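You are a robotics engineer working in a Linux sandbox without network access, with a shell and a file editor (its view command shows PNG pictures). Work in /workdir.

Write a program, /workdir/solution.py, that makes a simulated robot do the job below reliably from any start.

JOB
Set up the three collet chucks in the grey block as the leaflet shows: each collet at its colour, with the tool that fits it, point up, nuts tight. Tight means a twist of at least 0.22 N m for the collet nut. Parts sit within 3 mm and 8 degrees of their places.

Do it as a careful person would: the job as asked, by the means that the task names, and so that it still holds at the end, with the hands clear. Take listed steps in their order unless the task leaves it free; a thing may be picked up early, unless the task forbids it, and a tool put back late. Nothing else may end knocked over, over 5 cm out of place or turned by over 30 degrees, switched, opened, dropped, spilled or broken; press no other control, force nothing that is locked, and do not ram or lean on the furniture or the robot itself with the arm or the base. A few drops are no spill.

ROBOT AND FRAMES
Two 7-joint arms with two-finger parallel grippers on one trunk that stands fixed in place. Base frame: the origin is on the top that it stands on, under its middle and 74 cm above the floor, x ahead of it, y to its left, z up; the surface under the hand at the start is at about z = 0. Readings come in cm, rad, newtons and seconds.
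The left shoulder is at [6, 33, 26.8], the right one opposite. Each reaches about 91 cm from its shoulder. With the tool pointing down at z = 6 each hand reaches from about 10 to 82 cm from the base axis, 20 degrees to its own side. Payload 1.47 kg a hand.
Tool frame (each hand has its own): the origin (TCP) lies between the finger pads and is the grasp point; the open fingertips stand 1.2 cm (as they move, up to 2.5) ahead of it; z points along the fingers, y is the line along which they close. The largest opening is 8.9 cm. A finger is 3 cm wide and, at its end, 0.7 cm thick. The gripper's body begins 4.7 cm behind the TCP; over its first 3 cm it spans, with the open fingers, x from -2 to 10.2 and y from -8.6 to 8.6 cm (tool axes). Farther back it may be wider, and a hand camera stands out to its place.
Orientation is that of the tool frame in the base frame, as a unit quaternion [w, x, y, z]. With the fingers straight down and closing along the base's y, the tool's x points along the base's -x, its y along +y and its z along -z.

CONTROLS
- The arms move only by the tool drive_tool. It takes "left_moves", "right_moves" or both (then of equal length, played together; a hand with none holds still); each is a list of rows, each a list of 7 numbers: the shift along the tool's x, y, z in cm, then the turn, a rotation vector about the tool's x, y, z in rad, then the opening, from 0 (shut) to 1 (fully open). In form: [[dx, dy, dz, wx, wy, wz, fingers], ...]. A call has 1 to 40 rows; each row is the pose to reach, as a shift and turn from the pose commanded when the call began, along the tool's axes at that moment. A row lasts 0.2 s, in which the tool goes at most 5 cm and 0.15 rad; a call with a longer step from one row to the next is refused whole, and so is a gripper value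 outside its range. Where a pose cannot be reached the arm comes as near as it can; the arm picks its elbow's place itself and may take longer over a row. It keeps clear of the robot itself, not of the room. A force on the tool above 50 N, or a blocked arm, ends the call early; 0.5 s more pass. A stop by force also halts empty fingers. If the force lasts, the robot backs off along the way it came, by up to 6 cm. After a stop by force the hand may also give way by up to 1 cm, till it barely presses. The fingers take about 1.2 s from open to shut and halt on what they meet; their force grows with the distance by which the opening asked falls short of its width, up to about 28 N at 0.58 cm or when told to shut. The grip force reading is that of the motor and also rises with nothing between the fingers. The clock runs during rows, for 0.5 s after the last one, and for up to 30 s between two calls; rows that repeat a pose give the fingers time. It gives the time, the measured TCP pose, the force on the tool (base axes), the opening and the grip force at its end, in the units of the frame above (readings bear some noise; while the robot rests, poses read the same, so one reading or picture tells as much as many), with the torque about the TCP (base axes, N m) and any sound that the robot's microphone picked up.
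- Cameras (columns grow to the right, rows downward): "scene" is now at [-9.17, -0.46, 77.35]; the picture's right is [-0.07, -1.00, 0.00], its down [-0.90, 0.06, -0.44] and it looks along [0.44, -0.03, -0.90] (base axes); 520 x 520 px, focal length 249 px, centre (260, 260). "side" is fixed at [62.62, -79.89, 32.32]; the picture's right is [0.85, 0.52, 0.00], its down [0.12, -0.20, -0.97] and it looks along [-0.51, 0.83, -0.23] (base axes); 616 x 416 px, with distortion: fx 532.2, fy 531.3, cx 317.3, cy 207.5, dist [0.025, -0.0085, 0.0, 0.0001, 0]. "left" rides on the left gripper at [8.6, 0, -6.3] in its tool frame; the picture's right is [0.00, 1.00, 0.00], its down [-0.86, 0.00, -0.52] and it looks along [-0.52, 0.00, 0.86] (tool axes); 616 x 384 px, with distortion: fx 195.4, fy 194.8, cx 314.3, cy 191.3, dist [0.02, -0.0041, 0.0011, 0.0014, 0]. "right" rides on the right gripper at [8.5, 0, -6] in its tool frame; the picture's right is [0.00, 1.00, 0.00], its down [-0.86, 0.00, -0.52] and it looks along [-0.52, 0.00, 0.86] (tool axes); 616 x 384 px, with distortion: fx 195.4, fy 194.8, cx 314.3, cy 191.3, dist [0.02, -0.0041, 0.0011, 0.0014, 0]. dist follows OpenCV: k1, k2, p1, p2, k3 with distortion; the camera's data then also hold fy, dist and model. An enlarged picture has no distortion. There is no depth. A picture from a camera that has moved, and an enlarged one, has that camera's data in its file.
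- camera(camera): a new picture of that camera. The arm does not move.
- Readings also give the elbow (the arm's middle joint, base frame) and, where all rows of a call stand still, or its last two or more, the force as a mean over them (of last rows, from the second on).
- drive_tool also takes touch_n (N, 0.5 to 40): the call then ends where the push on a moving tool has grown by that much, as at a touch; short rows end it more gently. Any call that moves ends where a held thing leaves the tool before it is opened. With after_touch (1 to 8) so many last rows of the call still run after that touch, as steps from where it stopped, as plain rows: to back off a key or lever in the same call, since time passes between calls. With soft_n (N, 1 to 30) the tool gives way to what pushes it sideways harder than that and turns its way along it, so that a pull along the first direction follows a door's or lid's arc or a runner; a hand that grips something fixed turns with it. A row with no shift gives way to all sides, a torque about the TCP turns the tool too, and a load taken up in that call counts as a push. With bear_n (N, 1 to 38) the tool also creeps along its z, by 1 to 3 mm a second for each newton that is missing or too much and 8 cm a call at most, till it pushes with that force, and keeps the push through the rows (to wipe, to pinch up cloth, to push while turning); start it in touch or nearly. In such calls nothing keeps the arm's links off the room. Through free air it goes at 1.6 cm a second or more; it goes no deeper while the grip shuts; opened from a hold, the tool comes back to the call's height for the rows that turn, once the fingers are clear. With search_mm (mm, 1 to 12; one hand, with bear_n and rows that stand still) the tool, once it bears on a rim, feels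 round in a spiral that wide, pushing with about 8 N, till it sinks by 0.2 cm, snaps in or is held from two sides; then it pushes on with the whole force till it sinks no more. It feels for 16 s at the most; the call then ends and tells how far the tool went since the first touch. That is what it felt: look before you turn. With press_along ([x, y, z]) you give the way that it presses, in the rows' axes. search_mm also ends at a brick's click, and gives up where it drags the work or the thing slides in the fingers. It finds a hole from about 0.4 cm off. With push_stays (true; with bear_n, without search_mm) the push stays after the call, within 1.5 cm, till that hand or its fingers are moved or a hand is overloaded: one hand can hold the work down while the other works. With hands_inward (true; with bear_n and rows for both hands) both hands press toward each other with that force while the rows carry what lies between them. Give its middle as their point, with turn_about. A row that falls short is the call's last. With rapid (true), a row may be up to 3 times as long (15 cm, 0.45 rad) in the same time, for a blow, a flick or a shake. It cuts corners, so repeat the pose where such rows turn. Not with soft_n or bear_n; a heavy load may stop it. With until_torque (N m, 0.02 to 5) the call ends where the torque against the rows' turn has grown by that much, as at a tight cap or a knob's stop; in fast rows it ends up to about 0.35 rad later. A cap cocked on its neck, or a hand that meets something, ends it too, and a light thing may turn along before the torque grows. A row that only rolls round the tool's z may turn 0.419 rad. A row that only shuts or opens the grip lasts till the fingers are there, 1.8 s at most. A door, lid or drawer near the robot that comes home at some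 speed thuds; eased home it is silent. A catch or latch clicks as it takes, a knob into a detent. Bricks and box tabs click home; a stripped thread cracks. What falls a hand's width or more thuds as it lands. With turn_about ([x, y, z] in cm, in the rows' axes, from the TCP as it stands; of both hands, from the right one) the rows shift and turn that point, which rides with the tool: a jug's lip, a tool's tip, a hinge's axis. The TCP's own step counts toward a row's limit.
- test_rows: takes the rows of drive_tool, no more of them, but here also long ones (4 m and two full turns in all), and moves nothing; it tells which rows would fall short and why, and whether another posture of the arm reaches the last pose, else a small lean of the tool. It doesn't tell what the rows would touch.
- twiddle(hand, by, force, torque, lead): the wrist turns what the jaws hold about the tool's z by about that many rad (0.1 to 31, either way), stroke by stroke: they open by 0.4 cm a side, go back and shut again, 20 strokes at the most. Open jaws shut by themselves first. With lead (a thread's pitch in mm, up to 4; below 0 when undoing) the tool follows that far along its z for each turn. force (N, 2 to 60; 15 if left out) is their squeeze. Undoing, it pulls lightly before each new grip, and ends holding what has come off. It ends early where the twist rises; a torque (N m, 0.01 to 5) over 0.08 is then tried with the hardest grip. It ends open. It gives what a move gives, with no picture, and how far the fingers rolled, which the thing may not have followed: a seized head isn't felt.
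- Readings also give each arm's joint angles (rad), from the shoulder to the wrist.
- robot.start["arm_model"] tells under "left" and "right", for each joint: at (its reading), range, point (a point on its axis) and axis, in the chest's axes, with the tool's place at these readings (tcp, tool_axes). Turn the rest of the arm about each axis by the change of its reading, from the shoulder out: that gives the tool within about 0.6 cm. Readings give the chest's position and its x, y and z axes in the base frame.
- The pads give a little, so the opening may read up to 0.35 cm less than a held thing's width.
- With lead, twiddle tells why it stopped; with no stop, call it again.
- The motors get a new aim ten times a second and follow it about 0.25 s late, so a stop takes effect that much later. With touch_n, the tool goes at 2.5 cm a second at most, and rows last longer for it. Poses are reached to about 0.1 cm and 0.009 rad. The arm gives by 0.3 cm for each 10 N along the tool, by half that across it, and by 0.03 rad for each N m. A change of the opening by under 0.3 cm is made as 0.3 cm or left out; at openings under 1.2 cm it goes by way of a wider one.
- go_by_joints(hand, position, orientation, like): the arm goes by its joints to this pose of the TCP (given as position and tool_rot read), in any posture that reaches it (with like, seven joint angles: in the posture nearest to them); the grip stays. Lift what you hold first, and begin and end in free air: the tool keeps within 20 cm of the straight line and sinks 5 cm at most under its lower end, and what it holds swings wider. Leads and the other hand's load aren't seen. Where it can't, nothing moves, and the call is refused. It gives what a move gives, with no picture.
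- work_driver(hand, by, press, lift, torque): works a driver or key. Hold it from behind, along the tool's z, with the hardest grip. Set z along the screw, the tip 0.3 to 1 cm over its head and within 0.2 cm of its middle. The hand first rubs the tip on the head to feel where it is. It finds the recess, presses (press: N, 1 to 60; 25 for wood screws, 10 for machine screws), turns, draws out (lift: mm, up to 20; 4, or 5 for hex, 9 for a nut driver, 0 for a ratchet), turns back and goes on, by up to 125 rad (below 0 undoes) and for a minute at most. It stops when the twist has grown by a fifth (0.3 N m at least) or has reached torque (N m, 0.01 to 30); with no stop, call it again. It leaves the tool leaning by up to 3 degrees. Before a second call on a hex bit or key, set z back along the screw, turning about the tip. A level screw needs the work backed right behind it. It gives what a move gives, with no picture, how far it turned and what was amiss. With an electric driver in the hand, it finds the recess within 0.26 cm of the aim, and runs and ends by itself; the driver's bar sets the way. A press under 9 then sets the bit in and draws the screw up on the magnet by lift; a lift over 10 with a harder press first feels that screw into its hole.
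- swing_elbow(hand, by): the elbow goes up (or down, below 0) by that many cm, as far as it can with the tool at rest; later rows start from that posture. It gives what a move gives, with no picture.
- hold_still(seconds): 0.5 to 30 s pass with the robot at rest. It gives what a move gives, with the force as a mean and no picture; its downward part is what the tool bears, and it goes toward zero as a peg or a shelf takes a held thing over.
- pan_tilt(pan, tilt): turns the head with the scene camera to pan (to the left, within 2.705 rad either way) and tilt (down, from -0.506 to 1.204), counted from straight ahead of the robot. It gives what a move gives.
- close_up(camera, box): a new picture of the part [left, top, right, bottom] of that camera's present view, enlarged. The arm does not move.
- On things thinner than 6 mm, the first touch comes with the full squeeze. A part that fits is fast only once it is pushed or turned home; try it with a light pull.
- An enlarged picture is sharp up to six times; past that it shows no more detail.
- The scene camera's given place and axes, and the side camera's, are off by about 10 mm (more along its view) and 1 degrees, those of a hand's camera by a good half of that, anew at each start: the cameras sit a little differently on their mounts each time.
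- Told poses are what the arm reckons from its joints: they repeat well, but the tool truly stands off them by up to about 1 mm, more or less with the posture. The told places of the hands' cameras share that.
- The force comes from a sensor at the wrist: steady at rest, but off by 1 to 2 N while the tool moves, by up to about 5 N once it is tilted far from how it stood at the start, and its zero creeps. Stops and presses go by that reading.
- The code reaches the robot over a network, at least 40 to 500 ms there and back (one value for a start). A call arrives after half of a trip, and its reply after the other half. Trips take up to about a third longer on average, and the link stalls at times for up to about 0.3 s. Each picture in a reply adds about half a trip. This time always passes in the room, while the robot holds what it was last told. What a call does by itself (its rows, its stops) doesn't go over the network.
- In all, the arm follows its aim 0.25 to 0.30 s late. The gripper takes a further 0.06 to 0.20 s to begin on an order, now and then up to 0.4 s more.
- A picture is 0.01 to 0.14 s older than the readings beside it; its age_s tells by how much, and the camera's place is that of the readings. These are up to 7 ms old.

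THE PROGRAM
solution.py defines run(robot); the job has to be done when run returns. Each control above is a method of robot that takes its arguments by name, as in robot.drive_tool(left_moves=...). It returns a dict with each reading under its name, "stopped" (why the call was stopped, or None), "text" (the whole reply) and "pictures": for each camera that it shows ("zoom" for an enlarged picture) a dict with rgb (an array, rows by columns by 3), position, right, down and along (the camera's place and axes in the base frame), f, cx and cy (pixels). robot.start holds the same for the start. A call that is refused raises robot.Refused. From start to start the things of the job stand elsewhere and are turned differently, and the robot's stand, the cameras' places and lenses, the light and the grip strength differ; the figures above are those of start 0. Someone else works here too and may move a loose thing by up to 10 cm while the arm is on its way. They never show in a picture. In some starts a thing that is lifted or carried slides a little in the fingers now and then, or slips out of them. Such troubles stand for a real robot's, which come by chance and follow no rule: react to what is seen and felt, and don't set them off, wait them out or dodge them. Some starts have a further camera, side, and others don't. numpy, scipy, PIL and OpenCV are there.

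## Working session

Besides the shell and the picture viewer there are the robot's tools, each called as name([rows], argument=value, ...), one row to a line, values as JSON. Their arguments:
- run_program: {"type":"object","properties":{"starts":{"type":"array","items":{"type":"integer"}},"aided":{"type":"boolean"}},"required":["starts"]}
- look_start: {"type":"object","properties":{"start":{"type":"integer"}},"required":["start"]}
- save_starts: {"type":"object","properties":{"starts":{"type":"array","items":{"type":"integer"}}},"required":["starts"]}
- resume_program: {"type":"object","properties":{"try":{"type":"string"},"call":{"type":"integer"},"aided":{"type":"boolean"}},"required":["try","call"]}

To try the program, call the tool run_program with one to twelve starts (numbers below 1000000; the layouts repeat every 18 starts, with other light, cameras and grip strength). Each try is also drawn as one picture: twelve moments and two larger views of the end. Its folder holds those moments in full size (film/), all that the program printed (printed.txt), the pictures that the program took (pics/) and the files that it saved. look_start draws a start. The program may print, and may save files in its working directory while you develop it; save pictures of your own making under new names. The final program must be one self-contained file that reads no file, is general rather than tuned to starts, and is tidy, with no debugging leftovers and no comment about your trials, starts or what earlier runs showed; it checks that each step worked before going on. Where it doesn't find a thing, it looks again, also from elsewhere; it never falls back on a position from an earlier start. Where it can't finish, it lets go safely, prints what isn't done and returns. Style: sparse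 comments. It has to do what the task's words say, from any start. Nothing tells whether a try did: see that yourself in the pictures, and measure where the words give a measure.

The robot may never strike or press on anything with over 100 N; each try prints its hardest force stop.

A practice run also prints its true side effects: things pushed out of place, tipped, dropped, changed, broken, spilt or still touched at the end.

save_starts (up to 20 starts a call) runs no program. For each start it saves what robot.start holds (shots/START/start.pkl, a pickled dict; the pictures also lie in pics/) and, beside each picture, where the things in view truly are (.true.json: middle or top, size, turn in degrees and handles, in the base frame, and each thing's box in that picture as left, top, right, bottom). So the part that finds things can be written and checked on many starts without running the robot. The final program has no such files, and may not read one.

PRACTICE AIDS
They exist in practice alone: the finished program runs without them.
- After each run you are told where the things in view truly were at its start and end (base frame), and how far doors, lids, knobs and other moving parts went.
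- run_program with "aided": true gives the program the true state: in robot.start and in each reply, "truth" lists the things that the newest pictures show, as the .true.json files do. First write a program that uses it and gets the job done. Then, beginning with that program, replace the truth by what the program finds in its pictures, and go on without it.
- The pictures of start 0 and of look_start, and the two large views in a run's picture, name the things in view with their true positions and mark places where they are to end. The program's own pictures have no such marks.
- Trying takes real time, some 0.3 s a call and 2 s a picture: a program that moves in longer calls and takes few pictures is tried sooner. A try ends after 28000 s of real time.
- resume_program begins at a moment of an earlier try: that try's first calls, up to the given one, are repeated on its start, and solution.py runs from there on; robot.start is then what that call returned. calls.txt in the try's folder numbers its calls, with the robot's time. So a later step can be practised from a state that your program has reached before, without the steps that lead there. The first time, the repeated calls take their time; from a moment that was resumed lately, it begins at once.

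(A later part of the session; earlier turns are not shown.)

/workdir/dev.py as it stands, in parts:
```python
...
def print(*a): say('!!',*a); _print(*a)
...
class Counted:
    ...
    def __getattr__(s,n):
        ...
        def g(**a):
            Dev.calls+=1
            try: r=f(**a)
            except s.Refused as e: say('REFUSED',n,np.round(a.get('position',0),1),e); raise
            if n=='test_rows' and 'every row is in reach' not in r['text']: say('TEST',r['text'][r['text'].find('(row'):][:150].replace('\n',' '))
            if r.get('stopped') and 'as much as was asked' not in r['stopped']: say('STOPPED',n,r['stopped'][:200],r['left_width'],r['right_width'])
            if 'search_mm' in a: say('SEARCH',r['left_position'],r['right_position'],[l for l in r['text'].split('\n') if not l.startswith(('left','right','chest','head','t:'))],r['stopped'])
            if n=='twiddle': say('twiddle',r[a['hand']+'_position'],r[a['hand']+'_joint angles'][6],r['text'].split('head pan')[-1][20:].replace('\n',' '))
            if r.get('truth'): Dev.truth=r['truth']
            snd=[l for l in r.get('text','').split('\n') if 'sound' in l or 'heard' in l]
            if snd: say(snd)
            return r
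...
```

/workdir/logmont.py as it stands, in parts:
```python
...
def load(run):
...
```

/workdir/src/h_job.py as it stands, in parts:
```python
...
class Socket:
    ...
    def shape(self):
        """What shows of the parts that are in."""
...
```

run_program(starts=[300,301,302,303,304,305,306,307,308,309,310,311])

```text
start 300: the program ran to its end; ended at 892 s after 274 calls; force stops 0; side effects: none; picture: runs/049_start300/film.png
truly, at the start (base frame, cm): collet chuck middle [41.9, 26.2, 4.8], turned 27.0 degrees; red collet middle [26.8, -34.5, 1.7], turned -102.0 degrees; gold drill middle [47.1, -30.6, 4.9], turned -79.0 degrees; collet chuck middle [39.6, 14.6, 4.8], turned 26.0 degrees; blue collet middle [15.4, -40.7, 1.7], turned 96.0 degrees; silver reamer middle [48.0, -35.3, 4.9], turned -79.0 degrees; collet chuck middle [20.2, 2.9, 5.4], turned -113.0 degrees; yellow collet middle [13.5, -24.5, 1.7], turned -63.0 degrees; black tap middle [46.2, -25.8, 4.9], turned -79.0 degrees; collet nut middle [38.6, -18.1, 1.0], turned 132.0 degrees; collet nut middle [38.3, -33.8, 1.0], turned -164.0 degrees; collet nut middle [43.4, -48.5, 1.0], turned -2.0 degrees; chuck carrier block middle [22.9, 9.1, 2.7], turned -113.0 degrees; collet chuck leaflet middle [63.8, -17.8, 13.3], turned -93.0 degrees; drill block middle [47.1, -30.6, 1.5], turned -79.0 degrees
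truly, at the end (base frame, cm): collet chuck middle [27.0, -22.5, 5.4], turned 88.0 degrees; red collet middle [27.0, -7.4, 9.5], turned -91.0 degrees; gold drill middle [27.0, -7.4, 11.0], turned -47.0 degrees; collet chuck middle [27.0, -15.0, 5.4], turned 88.0 degrees; blue collet middle [27.0, -15.0, 9.5], turned -168.0 degrees; silver reamer middle [27.0, -14.9, 11.0], turned -47.0 degrees; collet chuck middle [27.0, -7.5, 5.4], turned -92.0 degrees; yellow collet middle [27.0, -22.5, 9.5], turned -62.0 degrees; black tap middle [27.1, -22.5, 11.0], turned -85.0 degrees; collet nut middle [27.0, -7.5, 10.6], turned 135.0 degrees; collet nut middle [27.0, -15.0, 10.6], turned -148.0 degrees; collet nut middle [27.0, -22.5, 10.6], turned 13.0 degrees
blue: the blue collet is not where it was
All three chucks are set up.

start 301: the program ran to its end; ended at 914 s after 297 calls; force stops 0; side effects: none; picture: runs/049_start301/film.png
truly, at the start (base frame, cm): collet chuck middle [43.1, 21.8, 4.8], turned -163.0 degrees; red collet middle [16.6, -25.7, 1.7], turned -105.0 degrees; gold drill middle [42.1, -28.1, 4.9], turned -100.0 degrees; collet chuck middle [35.8, 22.7, 4.8], turned 84.0 degrees; blue collet middle [31.9, -26.1, 1.7], turned -31.0 degrees; silver reamer middle [41.3, -32.8, 4.9], turned -100.0 degrees; collet chuck middle [41.0, 4.5, 4.8], turned -133.0 degrees; yellow collet middle [16.8, -12.7, 1.7], turned 119.0 degrees; black tap middle [42.9, -23.4, 4.9], turned -100.0 degrees; collet nut middle [37.3, -15.4, 1.0], turned 122.0 degrees; collet nut middle [26.2, -30.3, 1.0], turned -60.0 degrees; collet nut middle [19.5, -46.6, 1.0], turned -19.0 degrees; collet chuck leaflet middle [62.9, -15.2, 13.3],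 turned -93.0 degrees; chuck carrier block middle [30.5, 24.0, 2.7], turned -90.0 degrees; drill block middle [42.1, -28.1, 1.5], turned -100.0 degrees
truly, at the end (base frame, cm): collet chuck middle [27.0, -12.5, 5.4], turned -92.0 degrees; red collet middle [26.9, 2.4, 9.5], turned -106.0 degrees; gold drill middle [26.9, 2.4, 11.0], turned -47.0 degrees; collet chuck middle [27.0, -5.0, 5.4], turned 90.0 degrees; blue collet middle [26.9, -5.1, 9.5], turned 0.0 degrees; silver reamer middle [26.9, -5.1, 11.0], turned -52.0 degrees; collet chuck middle [27.0, 2.5, 5.4], turned -91.0 degrees; yellow collet middle [27.0, -12.5, 9.5], turned 136.0 degrees; black tap middle [27.0, -12.5, 11.0], turned -92.0 degrees; collet nut middle [27.0, 2.5, 10.6], turned 138.0 degrees; collet nut middle [27.0, -5.1, 10.6], turned -31.0 degrees; collet nut middle [27.0, -12.5, 10.6], turned 26.0 degrees
red: the red collet stands too high
All three chucks are set up.

start 302: the program ran to its end; ended at 921 s after 282 calls; force stops 0; side effects: none; picture: runs/049_start302/film.png
truly, at the start (base frame, cm): collet chuck middle [29.6, 32.9, 4.8], turned -85.0 degrees; red collet middle [8.2, -18.8, 1.7], turned -177.0 degrees; gold drill middle [39.0, -29.8, 4.9], turned -74.0 degrees; collet chuck middle [25.2, 23.4, 4.8], turned 27.0 degrees; blue collet middle [21.7, -36.0, 1.7], turned 90.0 degrees; silver reamer middle [40.4, -34.4, 4.9], turned -74.0 degrees; collet chuck middle [49.7, 5.5, 2.3], turned -59.0 degrees; yellow collet middle [18.9, -23.2, 1.7], turned -117.0 degrees; black tap middle [37.7, -25.1, 4.9], turned -74.0 degrees; collet nut middle [29.0, -29.0, 1.0], turned -134.0 degrees; collet nut middle [28.5, -41.3, 1.0],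 turned 25.0 degrees; collet nut middle [19.9, -45.2, 1.0], turned 112.0 degrees; chuck carrier block middle [42.0, 8.1, 2.7], turned -88.0 degrees; collet chuck leaflet middle [65.6, -12.7, 13.3], turned -90.0 degrees; drill block middle [39.0, -29.8, 1.5], turned -74.0 degrees
truly, at the end (base frame, cm): collet chuck middle [27.0, -17.5, 5.4], turned -92.0 degrees; gold drill middle [27.1, -2.4, 11.0], turned -33.0 degrees; collet chuck middle [27.0, -10.0, 5.4], turned 88.0 degrees; blue collet middle [27.0, -10.0, 9.5], turned 133.0 degrees; silver reamer middle [27.0, -10.0, 11.0], turned -33.0 degrees; collet chuck middle [27.0, -2.5, 5.4], turned 88.0 degrees; yellow collet middle [27.0, -17.5, 9.5], turned -99.0 degrees; black tap middle [27.0, -17.5, 11.0], turned -62.0 degrees; collet nut middle [27.0, -2.5, 10.6], turned -85.0 degrees; collet nut middle [27.0, -10.0, 10.6], turned 70.0 degrees; collet nut middle [27.0, -17.5, 10.6], turned 149.0 degrees
All three chucks are set up.

start 303: the program ran to its end; ended at 939 s after 285 calls; force stops 0; side effects: none; picture: runs/049_start303/film.png
truly, at the start (base frame, cm): collet chuck middle [51.3, 21.5, 4.8], turned 57.0 degrees; red collet middle [17.3, -16.3, 1.7], turned -145.0 degrees; gold drill middle [45.4, -27.4, 4.9], turned -76.0 degrees; collet chuck middle [40.9, 8.0, 4.8], turned -153.0 degrees; blue collet middle [32.6, -40.3, 1.7], turned -168.0 degrees; silver reamer middle [46.5, -32.1, 4.9], turned -76.0 degrees; collet chuck middle [33.2, 6.0, 4.8], turned -135.0 degrees; yellow collet middle [16.1, -23.6, 1.7], turned 78.0 degrees; black tap middle [44.2, -22.8, 4.9], turned -76.0 degrees; collet nut middle [39.1, -12.9, 1.0], turned -103.0 degrees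; collet nut middle [34.3, -29.0, 1.0], turned -70.0 degrees; collet nut middle [18.0, -35.2, 1.0], turned 30.0 degrees; chuck carrier block middle [30.5, 24.0, 2.7], turned -90.0 degrees; collet chuck leaflet middle [62.6, -13.9, 13.3], turned -85.0 degrees; drill block middle [45.4, -27.4, 1.5], turned -76.0 degrees
truly, at the end (base frame, cm): collet chuck middle [27.0, -12.5, 5.4], turned 88.0 degrees; red collet middle [27.0, 2.5, 9.5], turned -123.0 degrees; gold drill middle [27.1, 2.4, 11.0], turned -29.0 degrees; collet chuck middle [27.0, -5.0, 5.4], turned 88.0 degrees; blue collet middle [27.0, -5.0, 9.5], turned -135.0 degrees; silver reamer middle [27.0, -5.0, 11.0], turned -38.0 degrees; collet chuck middle [27.0, 2.5, 5.4], turned 88.0 degrees; yellow collet middle [27.0, -12.5, 9.5], turned 117.0 degrees; black tap middle [27.0, -12.5, 11.0], turned -47.0 degrees; collet nut middle [27.0, 2.5, 10.6], turned -92.0 degrees; collet nut middle [27.0, -5.0, 10.6], turned -46.0 degrees; collet nut middle [27.0, -12.5, 10.6], turned 74.0 degrees
yellow: the nut is not where it was
All three chucks are set up.

start 304: the program ran to its end; ended at 1151 s after 464 calls; force stops 0; side effects: none; picture: runs/049_start304/film.png
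truly, at the start (base frame, cm): collet chuck middle [43.6, 29.4, 4.8], turned 59.0 degrees; red collet middle [30.3, -33.4, 1.7], turned 109.0 degrees; gold drill middle [47.5, -28.1, 4.9], turned -69.0 degrees; collet chuck middle [48.3, 10.4, 4.8], turned -148.0 degrees; blue collet middle [15.1, -39.0, 1.7], turned 124.0 degrees; silver reamer middle [49.2, -32.6, 4.9], turned -69.0 degrees; collet chuck middle [26.2, 6.9, 2.3], turned -158.0 degrees; yellow collet middle [15.5, -25.9, 1.7], turned 138.0 degrees; black tap middle [45.8, -23.6, 4.9], turned -69.0 degrees; collet nut middle [17.4, -17.5, 1.0], turned -142.0 degrees; collet nut middle [30.8, -28.2, 1.0], turned -73.0 degrees; collet nut middle [35.6, -47.2, 1.0], turned -2.0 degrees; collet chuck leaflet middle [64.0, -13.5, 13.3], turned -90.0 degrees; drill block middle [47.5, -28.1, 1.5], turned -69.0 degrees; chuck carrier block middle [30.5, 19.3, 2.7], turned -90.0 degrees
truly, at the end (base frame, cm): collet chuck middle [27.0, -2.5, 5.5], turned 90.0 degrees; red collet middle [30.3, -33.4, 1.7], turned 109.0 degrees; gold drill middle [47.5, -28.1, 4.9], turned -69.0 degrees; collet chuck middle [58.5, 5.2, 2.2], turned 4.0 degrees; blue collet middle [15.1, -39.0, 1.7], turned 124.0 degrees; silver reamer middle [49.2, -32.6, 4.9], turned -69.0 degrees; collet chuck middle [27.0, -10.0, 5.5], turned 89.0 degrees; yellow collet middle [15.5, -25.9, 1.7], turned 138.0 degrees; black tap middle [45.8, -23.6, 4.9], turned -69.0 degrees; collet nut middle [17.4, -17.5, 1.0], turned -142.0 degrees; collet nut middle [30.8, -28.2, 1.0], turned -73.0 degrees; collet nut middle [35.6, -47.2, 1.0], turned -2.0 degrees
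red: the chuck slipped out of the fingers
red: the chuck is not in its place
blue: the chuck has to be taken anew for the blue place
yellow: the chuck was not found
yellow: the chuck is not in its place
yellow: the chuck was not found
yellow: the chuck is not in its place
yellow: the chuck was not found
yellow: the chuck is not in its place
yellow: the chuck was not found
Stopped: the chuck could not be set in at yellow.
Not done: red collet at red, gold drill at red, nut at red, blue collet at blue, silver reamer at blue, nut at blue, chuck at yellow, yellow collet at yellow, black tap at yellow, nut at yellow, tightening at red, tightening at blue, tightening at yellow.

start 305: the program ran to its end; ended at 877 s after 287 calls; force stops 0; side effects: none; picture: runs/049_start305/film.png
truly, at the start (base frame, cm): collet chuck middle [22.4, 23.9, 4.8], turned -51.0 degrees; red collet middle [29.6, -41.2, 1.7], turned -3.0 degrees; gold drill middle [44.0, -37.5, 4.9], turned -94.0 degrees; collet chuck middle [43.8, 20.3, 4.8], turned 2.0 degrees; blue collet middle [26.7, -49.0, 1.7], turned -92.0 degrees; silver reamer middle [43.7, -42.3, 4.9], turned -94.0 degrees; collet chuck middle [45.0, 6.7, 4.8], turned -51.0 degrees; yellow collet middle [34.6, -18.9, 1.7], turned -37.0 degrees; black tap middle [44.4, -32.7, 4.9], turned -94.0 degrees; collet nut middle [38.7, -26.3, 1.0], turned -12.0 degrees; collet nut middle [35.8, -34.9, 1.0], turned 30.0 degrees; collet nut middle [24.5, -56.0, 1.0], turned -79.0 degrees; chuck carrier block middle [30.5, 14.0, 2.7], turned -90.0 degrees; collet chuck leaflet middle [64.6, -11.1, 13.3], turned -88.0 degrees; drill block middle [44.0, -37.5, 1.5], turned -94.0 degrees
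truly, at the end (base frame, cm): collet chuck middle [27.0, -22.5, 5.4], turned 88.0 degrees; red collet middle [27.0, -7.5, 9.5], turned 83.0 degrees; gold drill middle [27.0, -7.5, 11.1], turned -43.0 degrees; collet chuck middle [27.0, -15.0, 5.4], turned 88.0 degrees; blue collet middle [27.0, -14.9, 9.5], turned 28.0 degrees; silver reamer middle [27.0, -14.9, 11.0], turned -59.0 degrees; collet chuck middle [27.0, -7.5, 5.5], turned -88.0 degrees; yellow collet middle [27.0, -22.6, 9.5], turned -31.0 degrees; black tap middle [27.0, -22.6, 11.0], turned -74.0 degrees; collet nut middle [27.0, -7.5, 10.7], turned 69.0 degrees; collet nut middle [27.0, -15.0, 10.6], turned 43.0 degrees; collet nut middle [27.0, -22.5, 10.6], turned -34.0 degrees
All three chucks are set up.

start 306: the program ran to its end; ended at 895 s after 279 calls; force stops 0; side effects: none; picture: runs/049_start306/film.png
truly, at the start (base frame, cm): collet chuck middle [14.3, 20.5, 4.8], turned -136.0 degrees; red collet middle [25.8, -27.0, 1.7], turned 135.0 degrees; gold drill middle [45.8, -33.1, 4.9], turned -95.0 degrees; collet chuck middle [22.0, 19.7, 4.8], turned 158.0 degrees; blue collet middle [19.3, -36.3, 1.7], turned 56.0 degrees; silver reamer middle [45.4, -37.9, 4.9], turned -95.0 degrees; collet chuck middle [20.7, 10.9, 2.2], turned 33.0 degrees; yellow collet middle [7.5, -14.3, 1.7], turned 96.0 degrees; black tap middle [46.2, -28.4, 4.9], turned -95.0 degrees; collet nut middle [17.9, -19.4, 1.0], turned 176.0 degrees; collet nut middle [37.6, -26.4, 1.0], turned 49.0 degrees; collet nut middle [28.3, -34.3, 1.0], turned -47.0 degrees; collet chuck leaflet middle [53.6, 1.2, 13.3], turned -106.0 degrees; chuck carrier block middle [30.5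, 24.0, 2.7], turned -90.0 degrees; drill block middle [45.8, -33.1, 1.5], turned -95.0 degrees
truly, at the end (base frame, cm): collet chuck middle [27.0, -12.5, 5.4], turned -92.0 degrees; red collet middle [27.0, 2.5, 9.5], turned -105.0 degrees; gold drill middle [27.0, 2.5, 11.0], turned -46.0 degrees; collet chuck middle [27.0, -5.0, 5.4], turned -92.0 degrees; blue collet middle [27.0, -5.0, 9.5], turned 53.0 degrees; silver reamer middle [26.9, -5.0, 11.0], turned -47.0 degrees; collet chuck middle [27.0, 2.5, 5.4], turned -90.0 degrees; yellow collet middle [27.0, -12.5, 9.5], turned 94.0 degrees; black tap middle [27.0, -12.5, 11.0], turned -44.0 degrees; collet nut middle [27.0, 2.5, 10.6], turned 167.0 degrees; collet nut middle [27.0, -5.0, 10.6], turned 78.0 degrees; collet nut middle [27.0, -12.5, 10.6], turned -50.0 degrees
red: the chuck has to be taken anew for the red place
All three chucks are set up.

start 307: the program ran to its end; ended at 1044 s after 341 calls; force stops 0; side effects: none; picture: runs/049_start307/film.png
truly, at the start (base frame, cm): collet chuck middle [19.3, 34.7, 4.8], turned -175.0 degrees; red collet middle [6.0, -10.2, 1.7], turned 57.0 degrees; gold drill middle [47.7, -18.7, 4.9], turned -107.0 degrees; collet chuck middle [43.6, 24.6, 4.8], turned 170.0 degrees; blue collet middle [6.9, -22.0, 1.7], turned -61.0 degrees; silver reamer middle [46.3, -23.3, 4.9], turned -107.0 degrees; collet chuck middle [36.9, 25.8, 4.8], turned 82.0 degrees; yellow collet middle [14.8, -7.9, 1.7], turned 5.0 degrees; black tap middle [49.1, -14.1, 4.9], turned -107.0 degrees; collet nut middle [40.9, -5.6, 1.0], turned 135.0 degrees; collet nut middle [26.7, -21.3, 1.0], turned -102.0 degrees; collet nut middle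 [38.9, -19.3, 1.0], turned 171.0 degrees; collet chuck leaflet middle [61.0, 17.9, 13.3], turned -96.0 degrees; chuck carrier block middle [30.5, 34.0, 2.7], turned -90.0 degrees; drill block middle [47.7, -18.7, 1.5], turned -107.0 degrees
truly, at the end (base frame, cm): collet chuck middle [27.0, -2.5, 5.4], turned 88.0 degrees; red collet middle [27.0, 12.4, 9.5], turned 59.0 degrees; gold drill middle [27.0, 12.4, 11.0], turned -62.0 degrees; collet chuck middle [27.0, 5.0, 5.4], turned 88.0 degrees; blue collet middle [27.0, 5.0, 9.5], turned -77.0 degrees; silver reamer middle [26.9, 5.0, 11.0], turned -62.0 degrees; collet chuck middle [27.0, 12.5, 5.4], turned 88.0 degrees; yellow collet middle [27.0, -2.5, 9.5], turned 28.0 degrees; black tap middle [27.0, -2.6, 11.0], turned -104.0 degrees; collet nut middle [27.0, 12.5, 10.6], turned 151.0 degrees; collet nut middle [27.1, -2.5, 10.6], turned -92.0 degrees; collet nut middle [27.0, 5.0, 10.6], turned -157.0 degrees
red: the red collet slipped out of the fingers
blue: the blue collet slipped out of the fingers
blue: the nut slipped out of the fingers
All three chucks are set up.

start 308: the program ran to its end; ended at 1122 s after 417 calls; force stops 0; side effects: none; picture: runs/049_start308/film.png
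truly, at the start (base frame, cm): collet chuck middle [39.8, 11.4, 4.8], turned 152.0 degrees; red collet middle [16.6, -33.8, 1.7], turned -151.0 degrees; gold drill middle [40.3, -37.9, 4.9], turned -92.0 degrees; collet chuck middle [18.9, 9.3, 5.4], turned -72.0 degrees; blue collet middle [15.9, -46.7, 1.7], turned 11.0 degrees; silver reamer middle [40.1, -42.7, 4.9], turned -92.0 degrees; collet chuck middle [40.4, 0.4, 4.8], turned -152.0 degrees; yellow collet middle [17.8, -25.7, 1.7], turned -82.0 degrees; black tap middle [40.4, -33.1, 4.9], turned -92.0 degrees; collet nut middle [46.9, -32.0, 1.0], turned 82.0 degrees; collet nut middle [23.0, -40.0, 1.0], turned -89.0 degrees; collet nut middle [47.9, -58.5, 1.0], turned 149.0 degrees; chuck carrier block middle [18.9, 9.3, 2.7], turned -72.0 degrees; drill block middle [40.3, -37.9, 1.5], turned -92.0 degrees; collet chuck leaflet middle [64.8, -21.8, 13.3], turned -91.0 degrees
truly, at the end (base frame, cm): collet chuck middle [27.0, -20.0, 5.4], turned 88.0 degrees; red collet middle [27.0, -12.5, 9.5], turned -124.0 degrees; gold drill middle [27.0, -12.5, 11.0], turned -160.0 degrees; collet chuck middle [27.0, -12.5, 5.4], turned -92.0 degrees; blue collet middle [27.0, -20.0, 9.5], turned 84.0 degrees; silver reamer middle [26.9, -20.0, 11.0], turned -46.0 degrees; collet chuck middle [27.0, -27.5, 5.4], turned 88.0 degrees; yellow collet middle [27.0, -27.4, 9.5], turned -93.0 degrees; black tap middle [27.0, -27.4, 11.0], turned -73.0 degrees; collet nut middle [27.0, -20.0, 10.6], turned 85.0 degrees; collet nut middle [27.0, -12.5, 10.6], turned -57.0 degrees; collet nut middle [27.0, -27.5, 10.6], turned 153.0 degrees
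red: the chuck slipped out of the fingers
yellow: the yellow collet is not where it was
red: the gold drill slipped out of the fingers
red: the gold drill stands too high
red: the fingers did not close on the gold drill
red: the fingers met something at the gold drill
red: the gold drill slipped out of the fingers
yellow: the nut has to be taken anew for the yellow place
yellow: a part has been moved
All three chucks are set up.

start 309: the program ran to its end; ended at 1100 s after 355 calls; force stops 0; side effects: none; picture: runs/049_start309/film.png
truly, at the start (base frame, cm): collet chuck middle [13.0, -1.0, 4.8], turned -78.0 degrees; red collet middle [10.4, -43.0, 1.7], turned -157.0 degrees; gold drill middle [41.1, -53.5, 4.9], turned -84.0 degrees; collet chuck middle [43.3, -5.3, 4.8], turned 174.0 degrees; blue collet middle [2.4, -60.3, 1.7], turned 170.0 degrees; silver reamer middle [41.6, -58.2, 4.9], turned -84.0 degrees; collet chuck middle [39.1, -22.6, 4.8], turned 92.0 degrees; yellow collet middle [17.1, -41.1, 1.7], turned -111.0 degrees; black tap middle [40.6, -48.7, 4.9], turned -84.0 degrees; collet nut middle [29.7, -37.3, 1.0], turned -92.0 degrees; collet nut middle [33.3, -57.8, 1.0], turned 2.0 degrees; collet nut middle [38.7, -66.2, 1.0], turned -124.0 degrees; chuck carrier block middle [25.5, -1.0, 2.7], turned -90.0 degrees
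truly, at the end (base frame, cm): collet chuck middle [22.0, -22.5, 5.4], turned -92.0 degrees; red collet middle [22.0, -22.5, 9.5], turned -110.0 degrees; gold drill middle [22.0, -22.5, 11.0], turned -52.0 degrees; collet chuck middle [22.0, -37.5, 5.4], turned 88.0 degrees; blue collet middle [22.0, -29.9, 9.5], turned -122.0 degrees; silver reamer middle [22.0, -29.8, 11.0], turned -78.0 degrees; collet chuck middle [22.0, -30.0, 5.4], turned 88.0 degrees; yellow collet middle [22.1, -37.5, 9.5], turned -92.0 degrees; black tap middle [22.1, -37.5, 11.0], turned -116.0 degrees; collet nut middle [22.0, -22.5, 10.6], turned -66.0 degrees; collet nut middle [22.0, -29.9, 10.6], turned 52.0 degrees; collet nut middle [22.0, -37.5, 10.6], turned -34.0 degrees
red: the chuck slipped out of the fingers
blue: the chuck slipped out of the fingers
blue: the chuck stands too high
yellow: the chuck stands too high
All three chucks are set up.

start 310: the program ran to its end; ended at 943 s after 285 calls; force stops 0; side effects: none; picture: runs/049_start310/film.png
truly, at the start (base frame, cm): collet chuck middle [47.1, 5.4, 4.8], turned 158.0 degrees; red collet middle [13.0, -49.7, 1.7], turned -122.0 degrees; gold drill middle [44.3, -54.2, 4.9], turned -103.0 degrees; collet chuck middle [28.6, 5.1, 2.2], turned -72.0 degrees; blue collet middle [35.0, -56.5, 1.7], turned 89.0 degrees; silver reamer middle [43.2, -58.9, 4.9], turned -103.0 degrees; collet chuck middle [26.4, -4.9, 2.2], turned 56.0 degrees; yellow collet middle [34.8, -41.6, 1.7], turned 64.0 degrees; black tap middle [45.3, -49.5, 4.9], turned -103.0 degrees; collet nut middle [17.5, -39.9, 1.0], turned -19.0 degrees; collet nut middle [31.9, -50.6, 1.0], turned -83.0 degrees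; collet nut middle [40.4, -66.3, 1.0], turned -118.0 degrees; collet chuck leaflet middle [57.6, -23.9, 13.3], turned -92.0 degrees; chuck carrier block middle [17.9, 7.5, 2.7], turned -68.0 degrees
truly, at the end (base frame, cm): collet chuck middle [27.0, -32.5, 5.4], turned 88.0 degrees; red collet middle [27.0, -17.5, 9.5], turned -62.0 degrees; gold drill middle [27.0, -17.6, 11.0], turned -37.0 degrees; collet chuck middle [27.0, -25.0, 5.4], turned 88.0 degrees; blue collet middle [27.0, -25.0, 9.5], turned 128.0 degrees; silver reamer middle [27.0, -25.0, 11.0], turned -47.0 degrees; collet chuck middle [27.0, -17.5, 5.4], turned -92.0 degrees; yellow collet middle [27.0, -32.4, 9.5], turned 81.0 degrees; black tap middle [27.0, -32.4, 11.0], turned -78.0 degrees; collet nut middle [27.0, -17.5, 10.6], turned 14.0 degrees; collet nut middle [27.0, -25.0, 10.6], turned -67.0 degrees; collet nut middle [27.0, -32.5, 10.6], turned -120.0 degrees
yellow: the yellow collet is not where it was
All three chucks are set up.

start 311: the program ran to its end; ended at 831 s after 270 calls; force stops 0; side effects: none; picture: runs/049_start311/film.png
truly, at the start (base frame, cm): collet chuck middle [45.9, 39.1, 4.8], turned 90.0 degrees; red collet middle [12.5, -11.8, 1.7], turned 147.0 degrees; gold drill middle [43.5, -8.2, 4.9], turned -67.0 degrees; collet chuck middle [22.4, 28.6, 5.4], turned -119.0 degrees; blue collet middle [5.3, -15.5, 1.7], turned -155.0 degrees; silver reamer middle [45.4, -12.6, 4.9], turned -67.0 degrees; collet chuck middle [45.6, 17.8, 4.8], turned -77.0 degrees; yellow collet middle [27.9, -18.2, 1.7], turned 37.0 degrees; black tap middle [41.6, -3.8, 4.9], turned -67.0 degrees; collet nut middle [33.1, -11.7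, 1.0], turned -6.0 degrees; collet nut middle [33.7, -23.4, 1.0], turned -108.0 degrees; collet nut middle [19.2, -30.1, 1.0], turned -32.0 degrees; collet chuck leaflet middle [59.7, 9.9, 13.3], turned -90.0 degrees; drill block middle [43.5, -8.2, 1.5], turned -67.0 degrees; chuck carrier block middle [22.4, 28.6, 2.7], turned -119.0 degrees
truly, at the end (base frame, cm): collet chuck middle [27.0, -2.5, 5.4], turned 88.0 degrees; red collet middle [27.0, 12.5, 9.5], turned -174.0 degrees; gold drill middle [27.0, 12.5, 11.0], turned -33.0 degrees; collet chuck middle [27.0, 12.5, 5.4], turned -92.0 degrees; blue collet middle [27.0, 5.0, 9.5], turned -136.0 degrees; silver reamer middle [27.0, 5.0, 11.0], turned -41.0 degrees; collet chuck middle [27.0, 5.0, 5.4], turned -92.0 degrees; yellow collet middle [27.0, -2.5, 9.5], turned 57.0 degrees; black tap middle [27.0, -2.5, 11.0], turned -79.0 degrees; collet nut middle [27.0, 12.5, 10.6], turned 28.0 degrees; collet nut middle [27.0, 4.9, 10.6], turned -71.0 degrees; collet nut middle [27.0, -2.5, 10.6], turned -14.0 degrees
All three chucks are set up.
```

View /workdir/runs/049_start304/film.png

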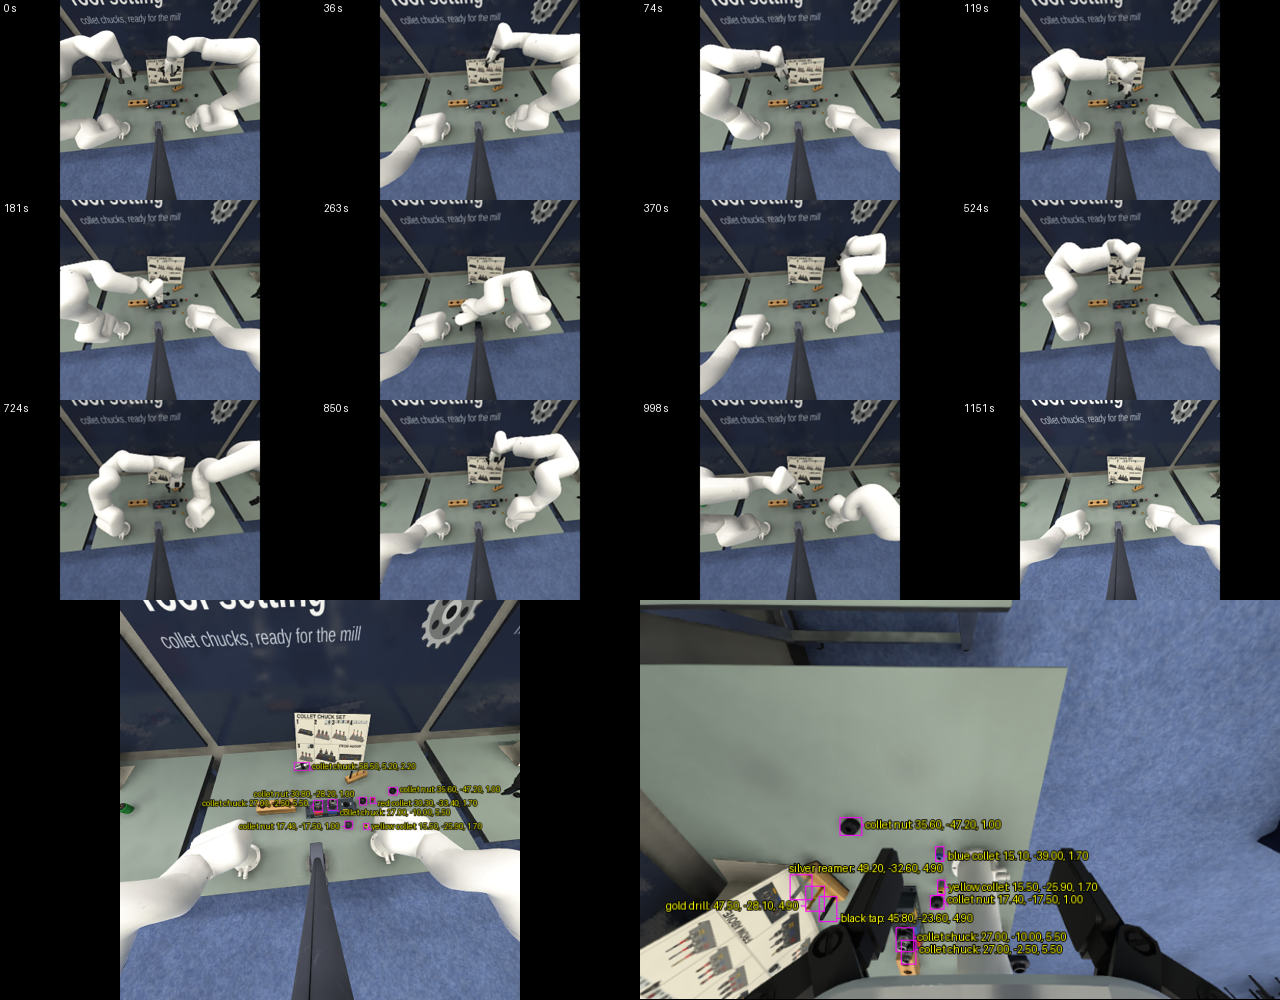

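```bash
cd /workdir; ls runs/049_start304 runs/049_start304/pics | head -120; cut -c1-170 runs/049_start304/calls.txt | sed -n 1,110p
```

```text
runs/049_start304:
calls.txt
film
film.png
pics
printed.txt
solution.py

runs/049_start304/pics:
000_left.json
000_left.png
000_right.json
000_right.png
000_scene.json
000_scene.png
000_side.json
000_side.png
006_zoom.json
006_zoom.png
010_zoom.json
010_zoom.png
014_zoom.json
014_zoom.png
017_zoom.json
017_zoom.png
018_zoom.json
018_zoom.png
025_zoom.json
025_zoom.png
033_zoom.json
033_zoom.png
036_zoom.json
036_zoom.png
040_zoom.json
040_zoom.png
044_zoom.json
044_zoom.png
045_zoom.json
045_zoom.png
050_zoom.json
050_zoom.png
053_zoom.json
053_zoom.png
066_zoom.json
066_zoom.png
071_zoom.json
071_zoom.png
075_zoom.json
075_zoom.png
078_zoom.json
078_zoom.png
090_zoom.json
090_zoom.png
093_zoom.json
093_zoom.png
100_zoom.json
100_zoom.png
105_zoom.json
105_zoom.png
115_zoom.json
115_zoom.png
117_zoom.json
117_zoom.png
122_zoom.json
122_zoom.png
133_zoom.json
133_zoom.png
135_zoom.json
135_zoom.png
144_zoom.json
144_zoom.png
148_zoom.json
148_zoom.png
154_zoom.json
154_zoom.png
157_zoom.json
157_zoom.png
161_zoom.json
161_zoom.png
169_zoom.json
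169_zoom.png
172_zoom.json
172_zoom.png
176_zoom.json
176_zoom.png
183_zoom.json
183_zoom.png
189_zoom.json
189_zoom.png
195_zoom.json
195_zoom.png
200_zoom.json
200_zoom.png
203_zoom.json
203_zoom.png
207_zoom.json
207_zoom.png
213_zoom.json
213_zoom.png
225_zoom.json
225_zoom.png
228_zoom.json
228_zoom.png
231_zoom.json
231_zoom.png
235_zoom.json
235_zoom.png
239_zoom.json
239_zoom.png
240_zoom.json
240_zoom.png
243_zoom.json
243_zoom.png
248_zoom.json
248_zoom.png
251_zoom.json
251_zoom.png
254_zoom.json
254_zoom.png
258_zoom.json
1 0.4 s test_rows
2 6.3 s drive_tool
3 6.9 s test_rows
4 9.3 s drive_tool
5 9.7 s close_up
6 12.7 s drive_tool
7 14.1 s hold_still
8 14.6 s close_up
9 17.0 s drive_tool
10 18.3 s hold_still
11 18.8 s close_up
12 21.4 s drive_tool
13 22.8 s hold_still
14 23.2 s close_up
15 24.1 s close_up
16 30.0 s test_rows
17 35.8 s drive_tool
18 37.5 s drive_tool
19 37.9 s close_up
20 41.0 s test_rows
21 47.7 s drive_tool
22 48.5 s test_rows
23 55.0 s drive_tool
24 55.4 s close_up
25 58.3 s drive_tool
26 59.7 s hold_still
27 60.0 s close_up
28 62.4 s drive_tool
29 63.8 s hold_still
30 64.2 s close_up
31 66.6 s drive_tool
32 68.0 s hold_still
33 68.3 s close_up
34 69.2 s close_up
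35 71.1 s test_rows
36 74.2 s drive_tool
37 76.8 s drive_tool
38 77.2 s close_up
39 84.4 s drive_tool
40 84.7 s close_up
41 89.1 s drive_tool
42 91.1 s drive_tool
43 94.5 s drive_tool
44 95.2 s test_rows
45 98.2 s drive_tool
46 100.0 s drive_tool
47 102.4 s drive_tool
48 104.7 s drive_tool
49 107.7 s hold_still
50 108.1 s close_up
51 109.2 s test_rows
52 111.8 s drive_tool
53 114.0 s drive_tool
54 114.4 s close_up
55 115.4 s test_rows
56 118.7 s drive_tool
57 119.2 s close_up
58 120.2 s test_rows
59 123.5 s drive_tool
60 123.9 s close_up
61 125.2 s test_rows
62 133.1 s drive_tool
63 134.5 s test_rows
64 136.1 s drive_tool
65 136.9 s test_rows
66 142.6 s drive_tool
67 145.9 s drive_tool
68 148.3 s drive_tool
69 148.7 s close_up
70 155.8 s drive_tool
71 156.2 s close_up
72 160.6 s drive_tool
73 162.6 s drive_tool
74 166.1 s drive_tool
75 166.7 s test_rows
76 170.7 s drive_tool
77 171.1 s close_up
78 180.5 s drive_tool
79 182.4 s drive_tool
80 185.1 s drive_tool
81 185.6 s close_up
82 186.8 s test_rows
83 193.4 s drive_tool
84 195.9 s drive_tool
85 196.9 s test_rows
86 202.5 s drive_tool
87 206.3 s drive_tool
88 208.5 s drive_tool
89 209.0 s close_up
90 215.7 s drive_tool
91 216.1 s close_up
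92 220.9 s drive_tool
93 223.1 s drive_tool
94 226.4 s drive_tool
95 226.8 s close_up
96 229.0 s test_rows
97 232.8 s drive_tool
98 240.7 s drive_tool
99 242.7 s drive_tool
100 245.9 s drive_tool
101 247.1 s test_rows
102 249.7 s drive_tool
103 251.7 s drive_tool
104 252.1 s close_up
105 257.3 s drive_tool
106 257.8 s close_up
107 263.4 s drive_tool
108 265.6 s drive_tool
109 268.9 s drive_tool
110 270.0 s test_rows
```

```bash
cd /workdir; cat > pm.py <<'EOF'
"""pm.py RUN x y z [n]: crops round a point from the pictures of a try"""
import sys, json, glob, numpy as np, cv2
run=sys.argv[1]; P=np.array(list(map(float,sys.argv[2:5]))); lo=int(sys.argv[5]) if len(sys.argv)>5 else 0
out=[]
for f in sorted(glob.glob(f'runs/{run}/pics/*_zoom.json')):
    k=int(f.split('/')[-1][:3])
    if k<lo: continue
    j=json.load(open(f)); im=cv2.imread(f[:-5]+'.png')
    d=P-np.array(j['position']); x,y,z=[d@np.array(j[a]) for a in ('right','down','along')]
    if z<1: continue
    u,v=j['cx']+j['f']*x/z, j['cy']+j['f']*y/z
    if 0<u<im.shape[1] and 0<v<im.shape[0]:
        r=int(j['f']*10/z); 
        c=cv2.getRectSubPix(im,(2*r,2*r),(float(u),float(v))); c=cv2.resize(c,(250,250),interpolation=cv2.INTER_CUBIC)
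        cv2.putText(c,f"{k} {np.round(j['position']).astype(int).tolist()}",(2,14),0,0.45,(0,255,255),1); out.append(c)
print(len(out))
out=out[:20]
while len(out)%5: out.append(np.zeros_like(out[0]))
cv2.imwrite('v/a.png',np.vstack([np.hstack(out[i:i+5]) for i in range(0,len(out),5)]))
EOF
python3 pm.py 049_start304 58.5 5.2 2.2 50; cat runs/049_start304/printed.txt
```

```text
16
red: the chuck slipped out of the fingers
red: the chuck is not in its place
blue: the chuck has to be taken anew for the blue place
yellow: the chuck was not found
yellow: the chuck is not in its place
yellow: the chuck was not found
yellow: the chuck is not in its place
yellow: the chuck was not found
yellow: the chuck is not in its place
yellow: the chuck was not found
Stopped: the chuck could not be set in at yellow.
Not done: red collet at red, gold drill at red, nut at red, blue collet at blue, silver reamer at blue, nut at blue, chuck at yellow, yellow collet at yellow, black tap at yellow, nut at yellow, tightening at red, tightening at blue, tightening at yellow.
```

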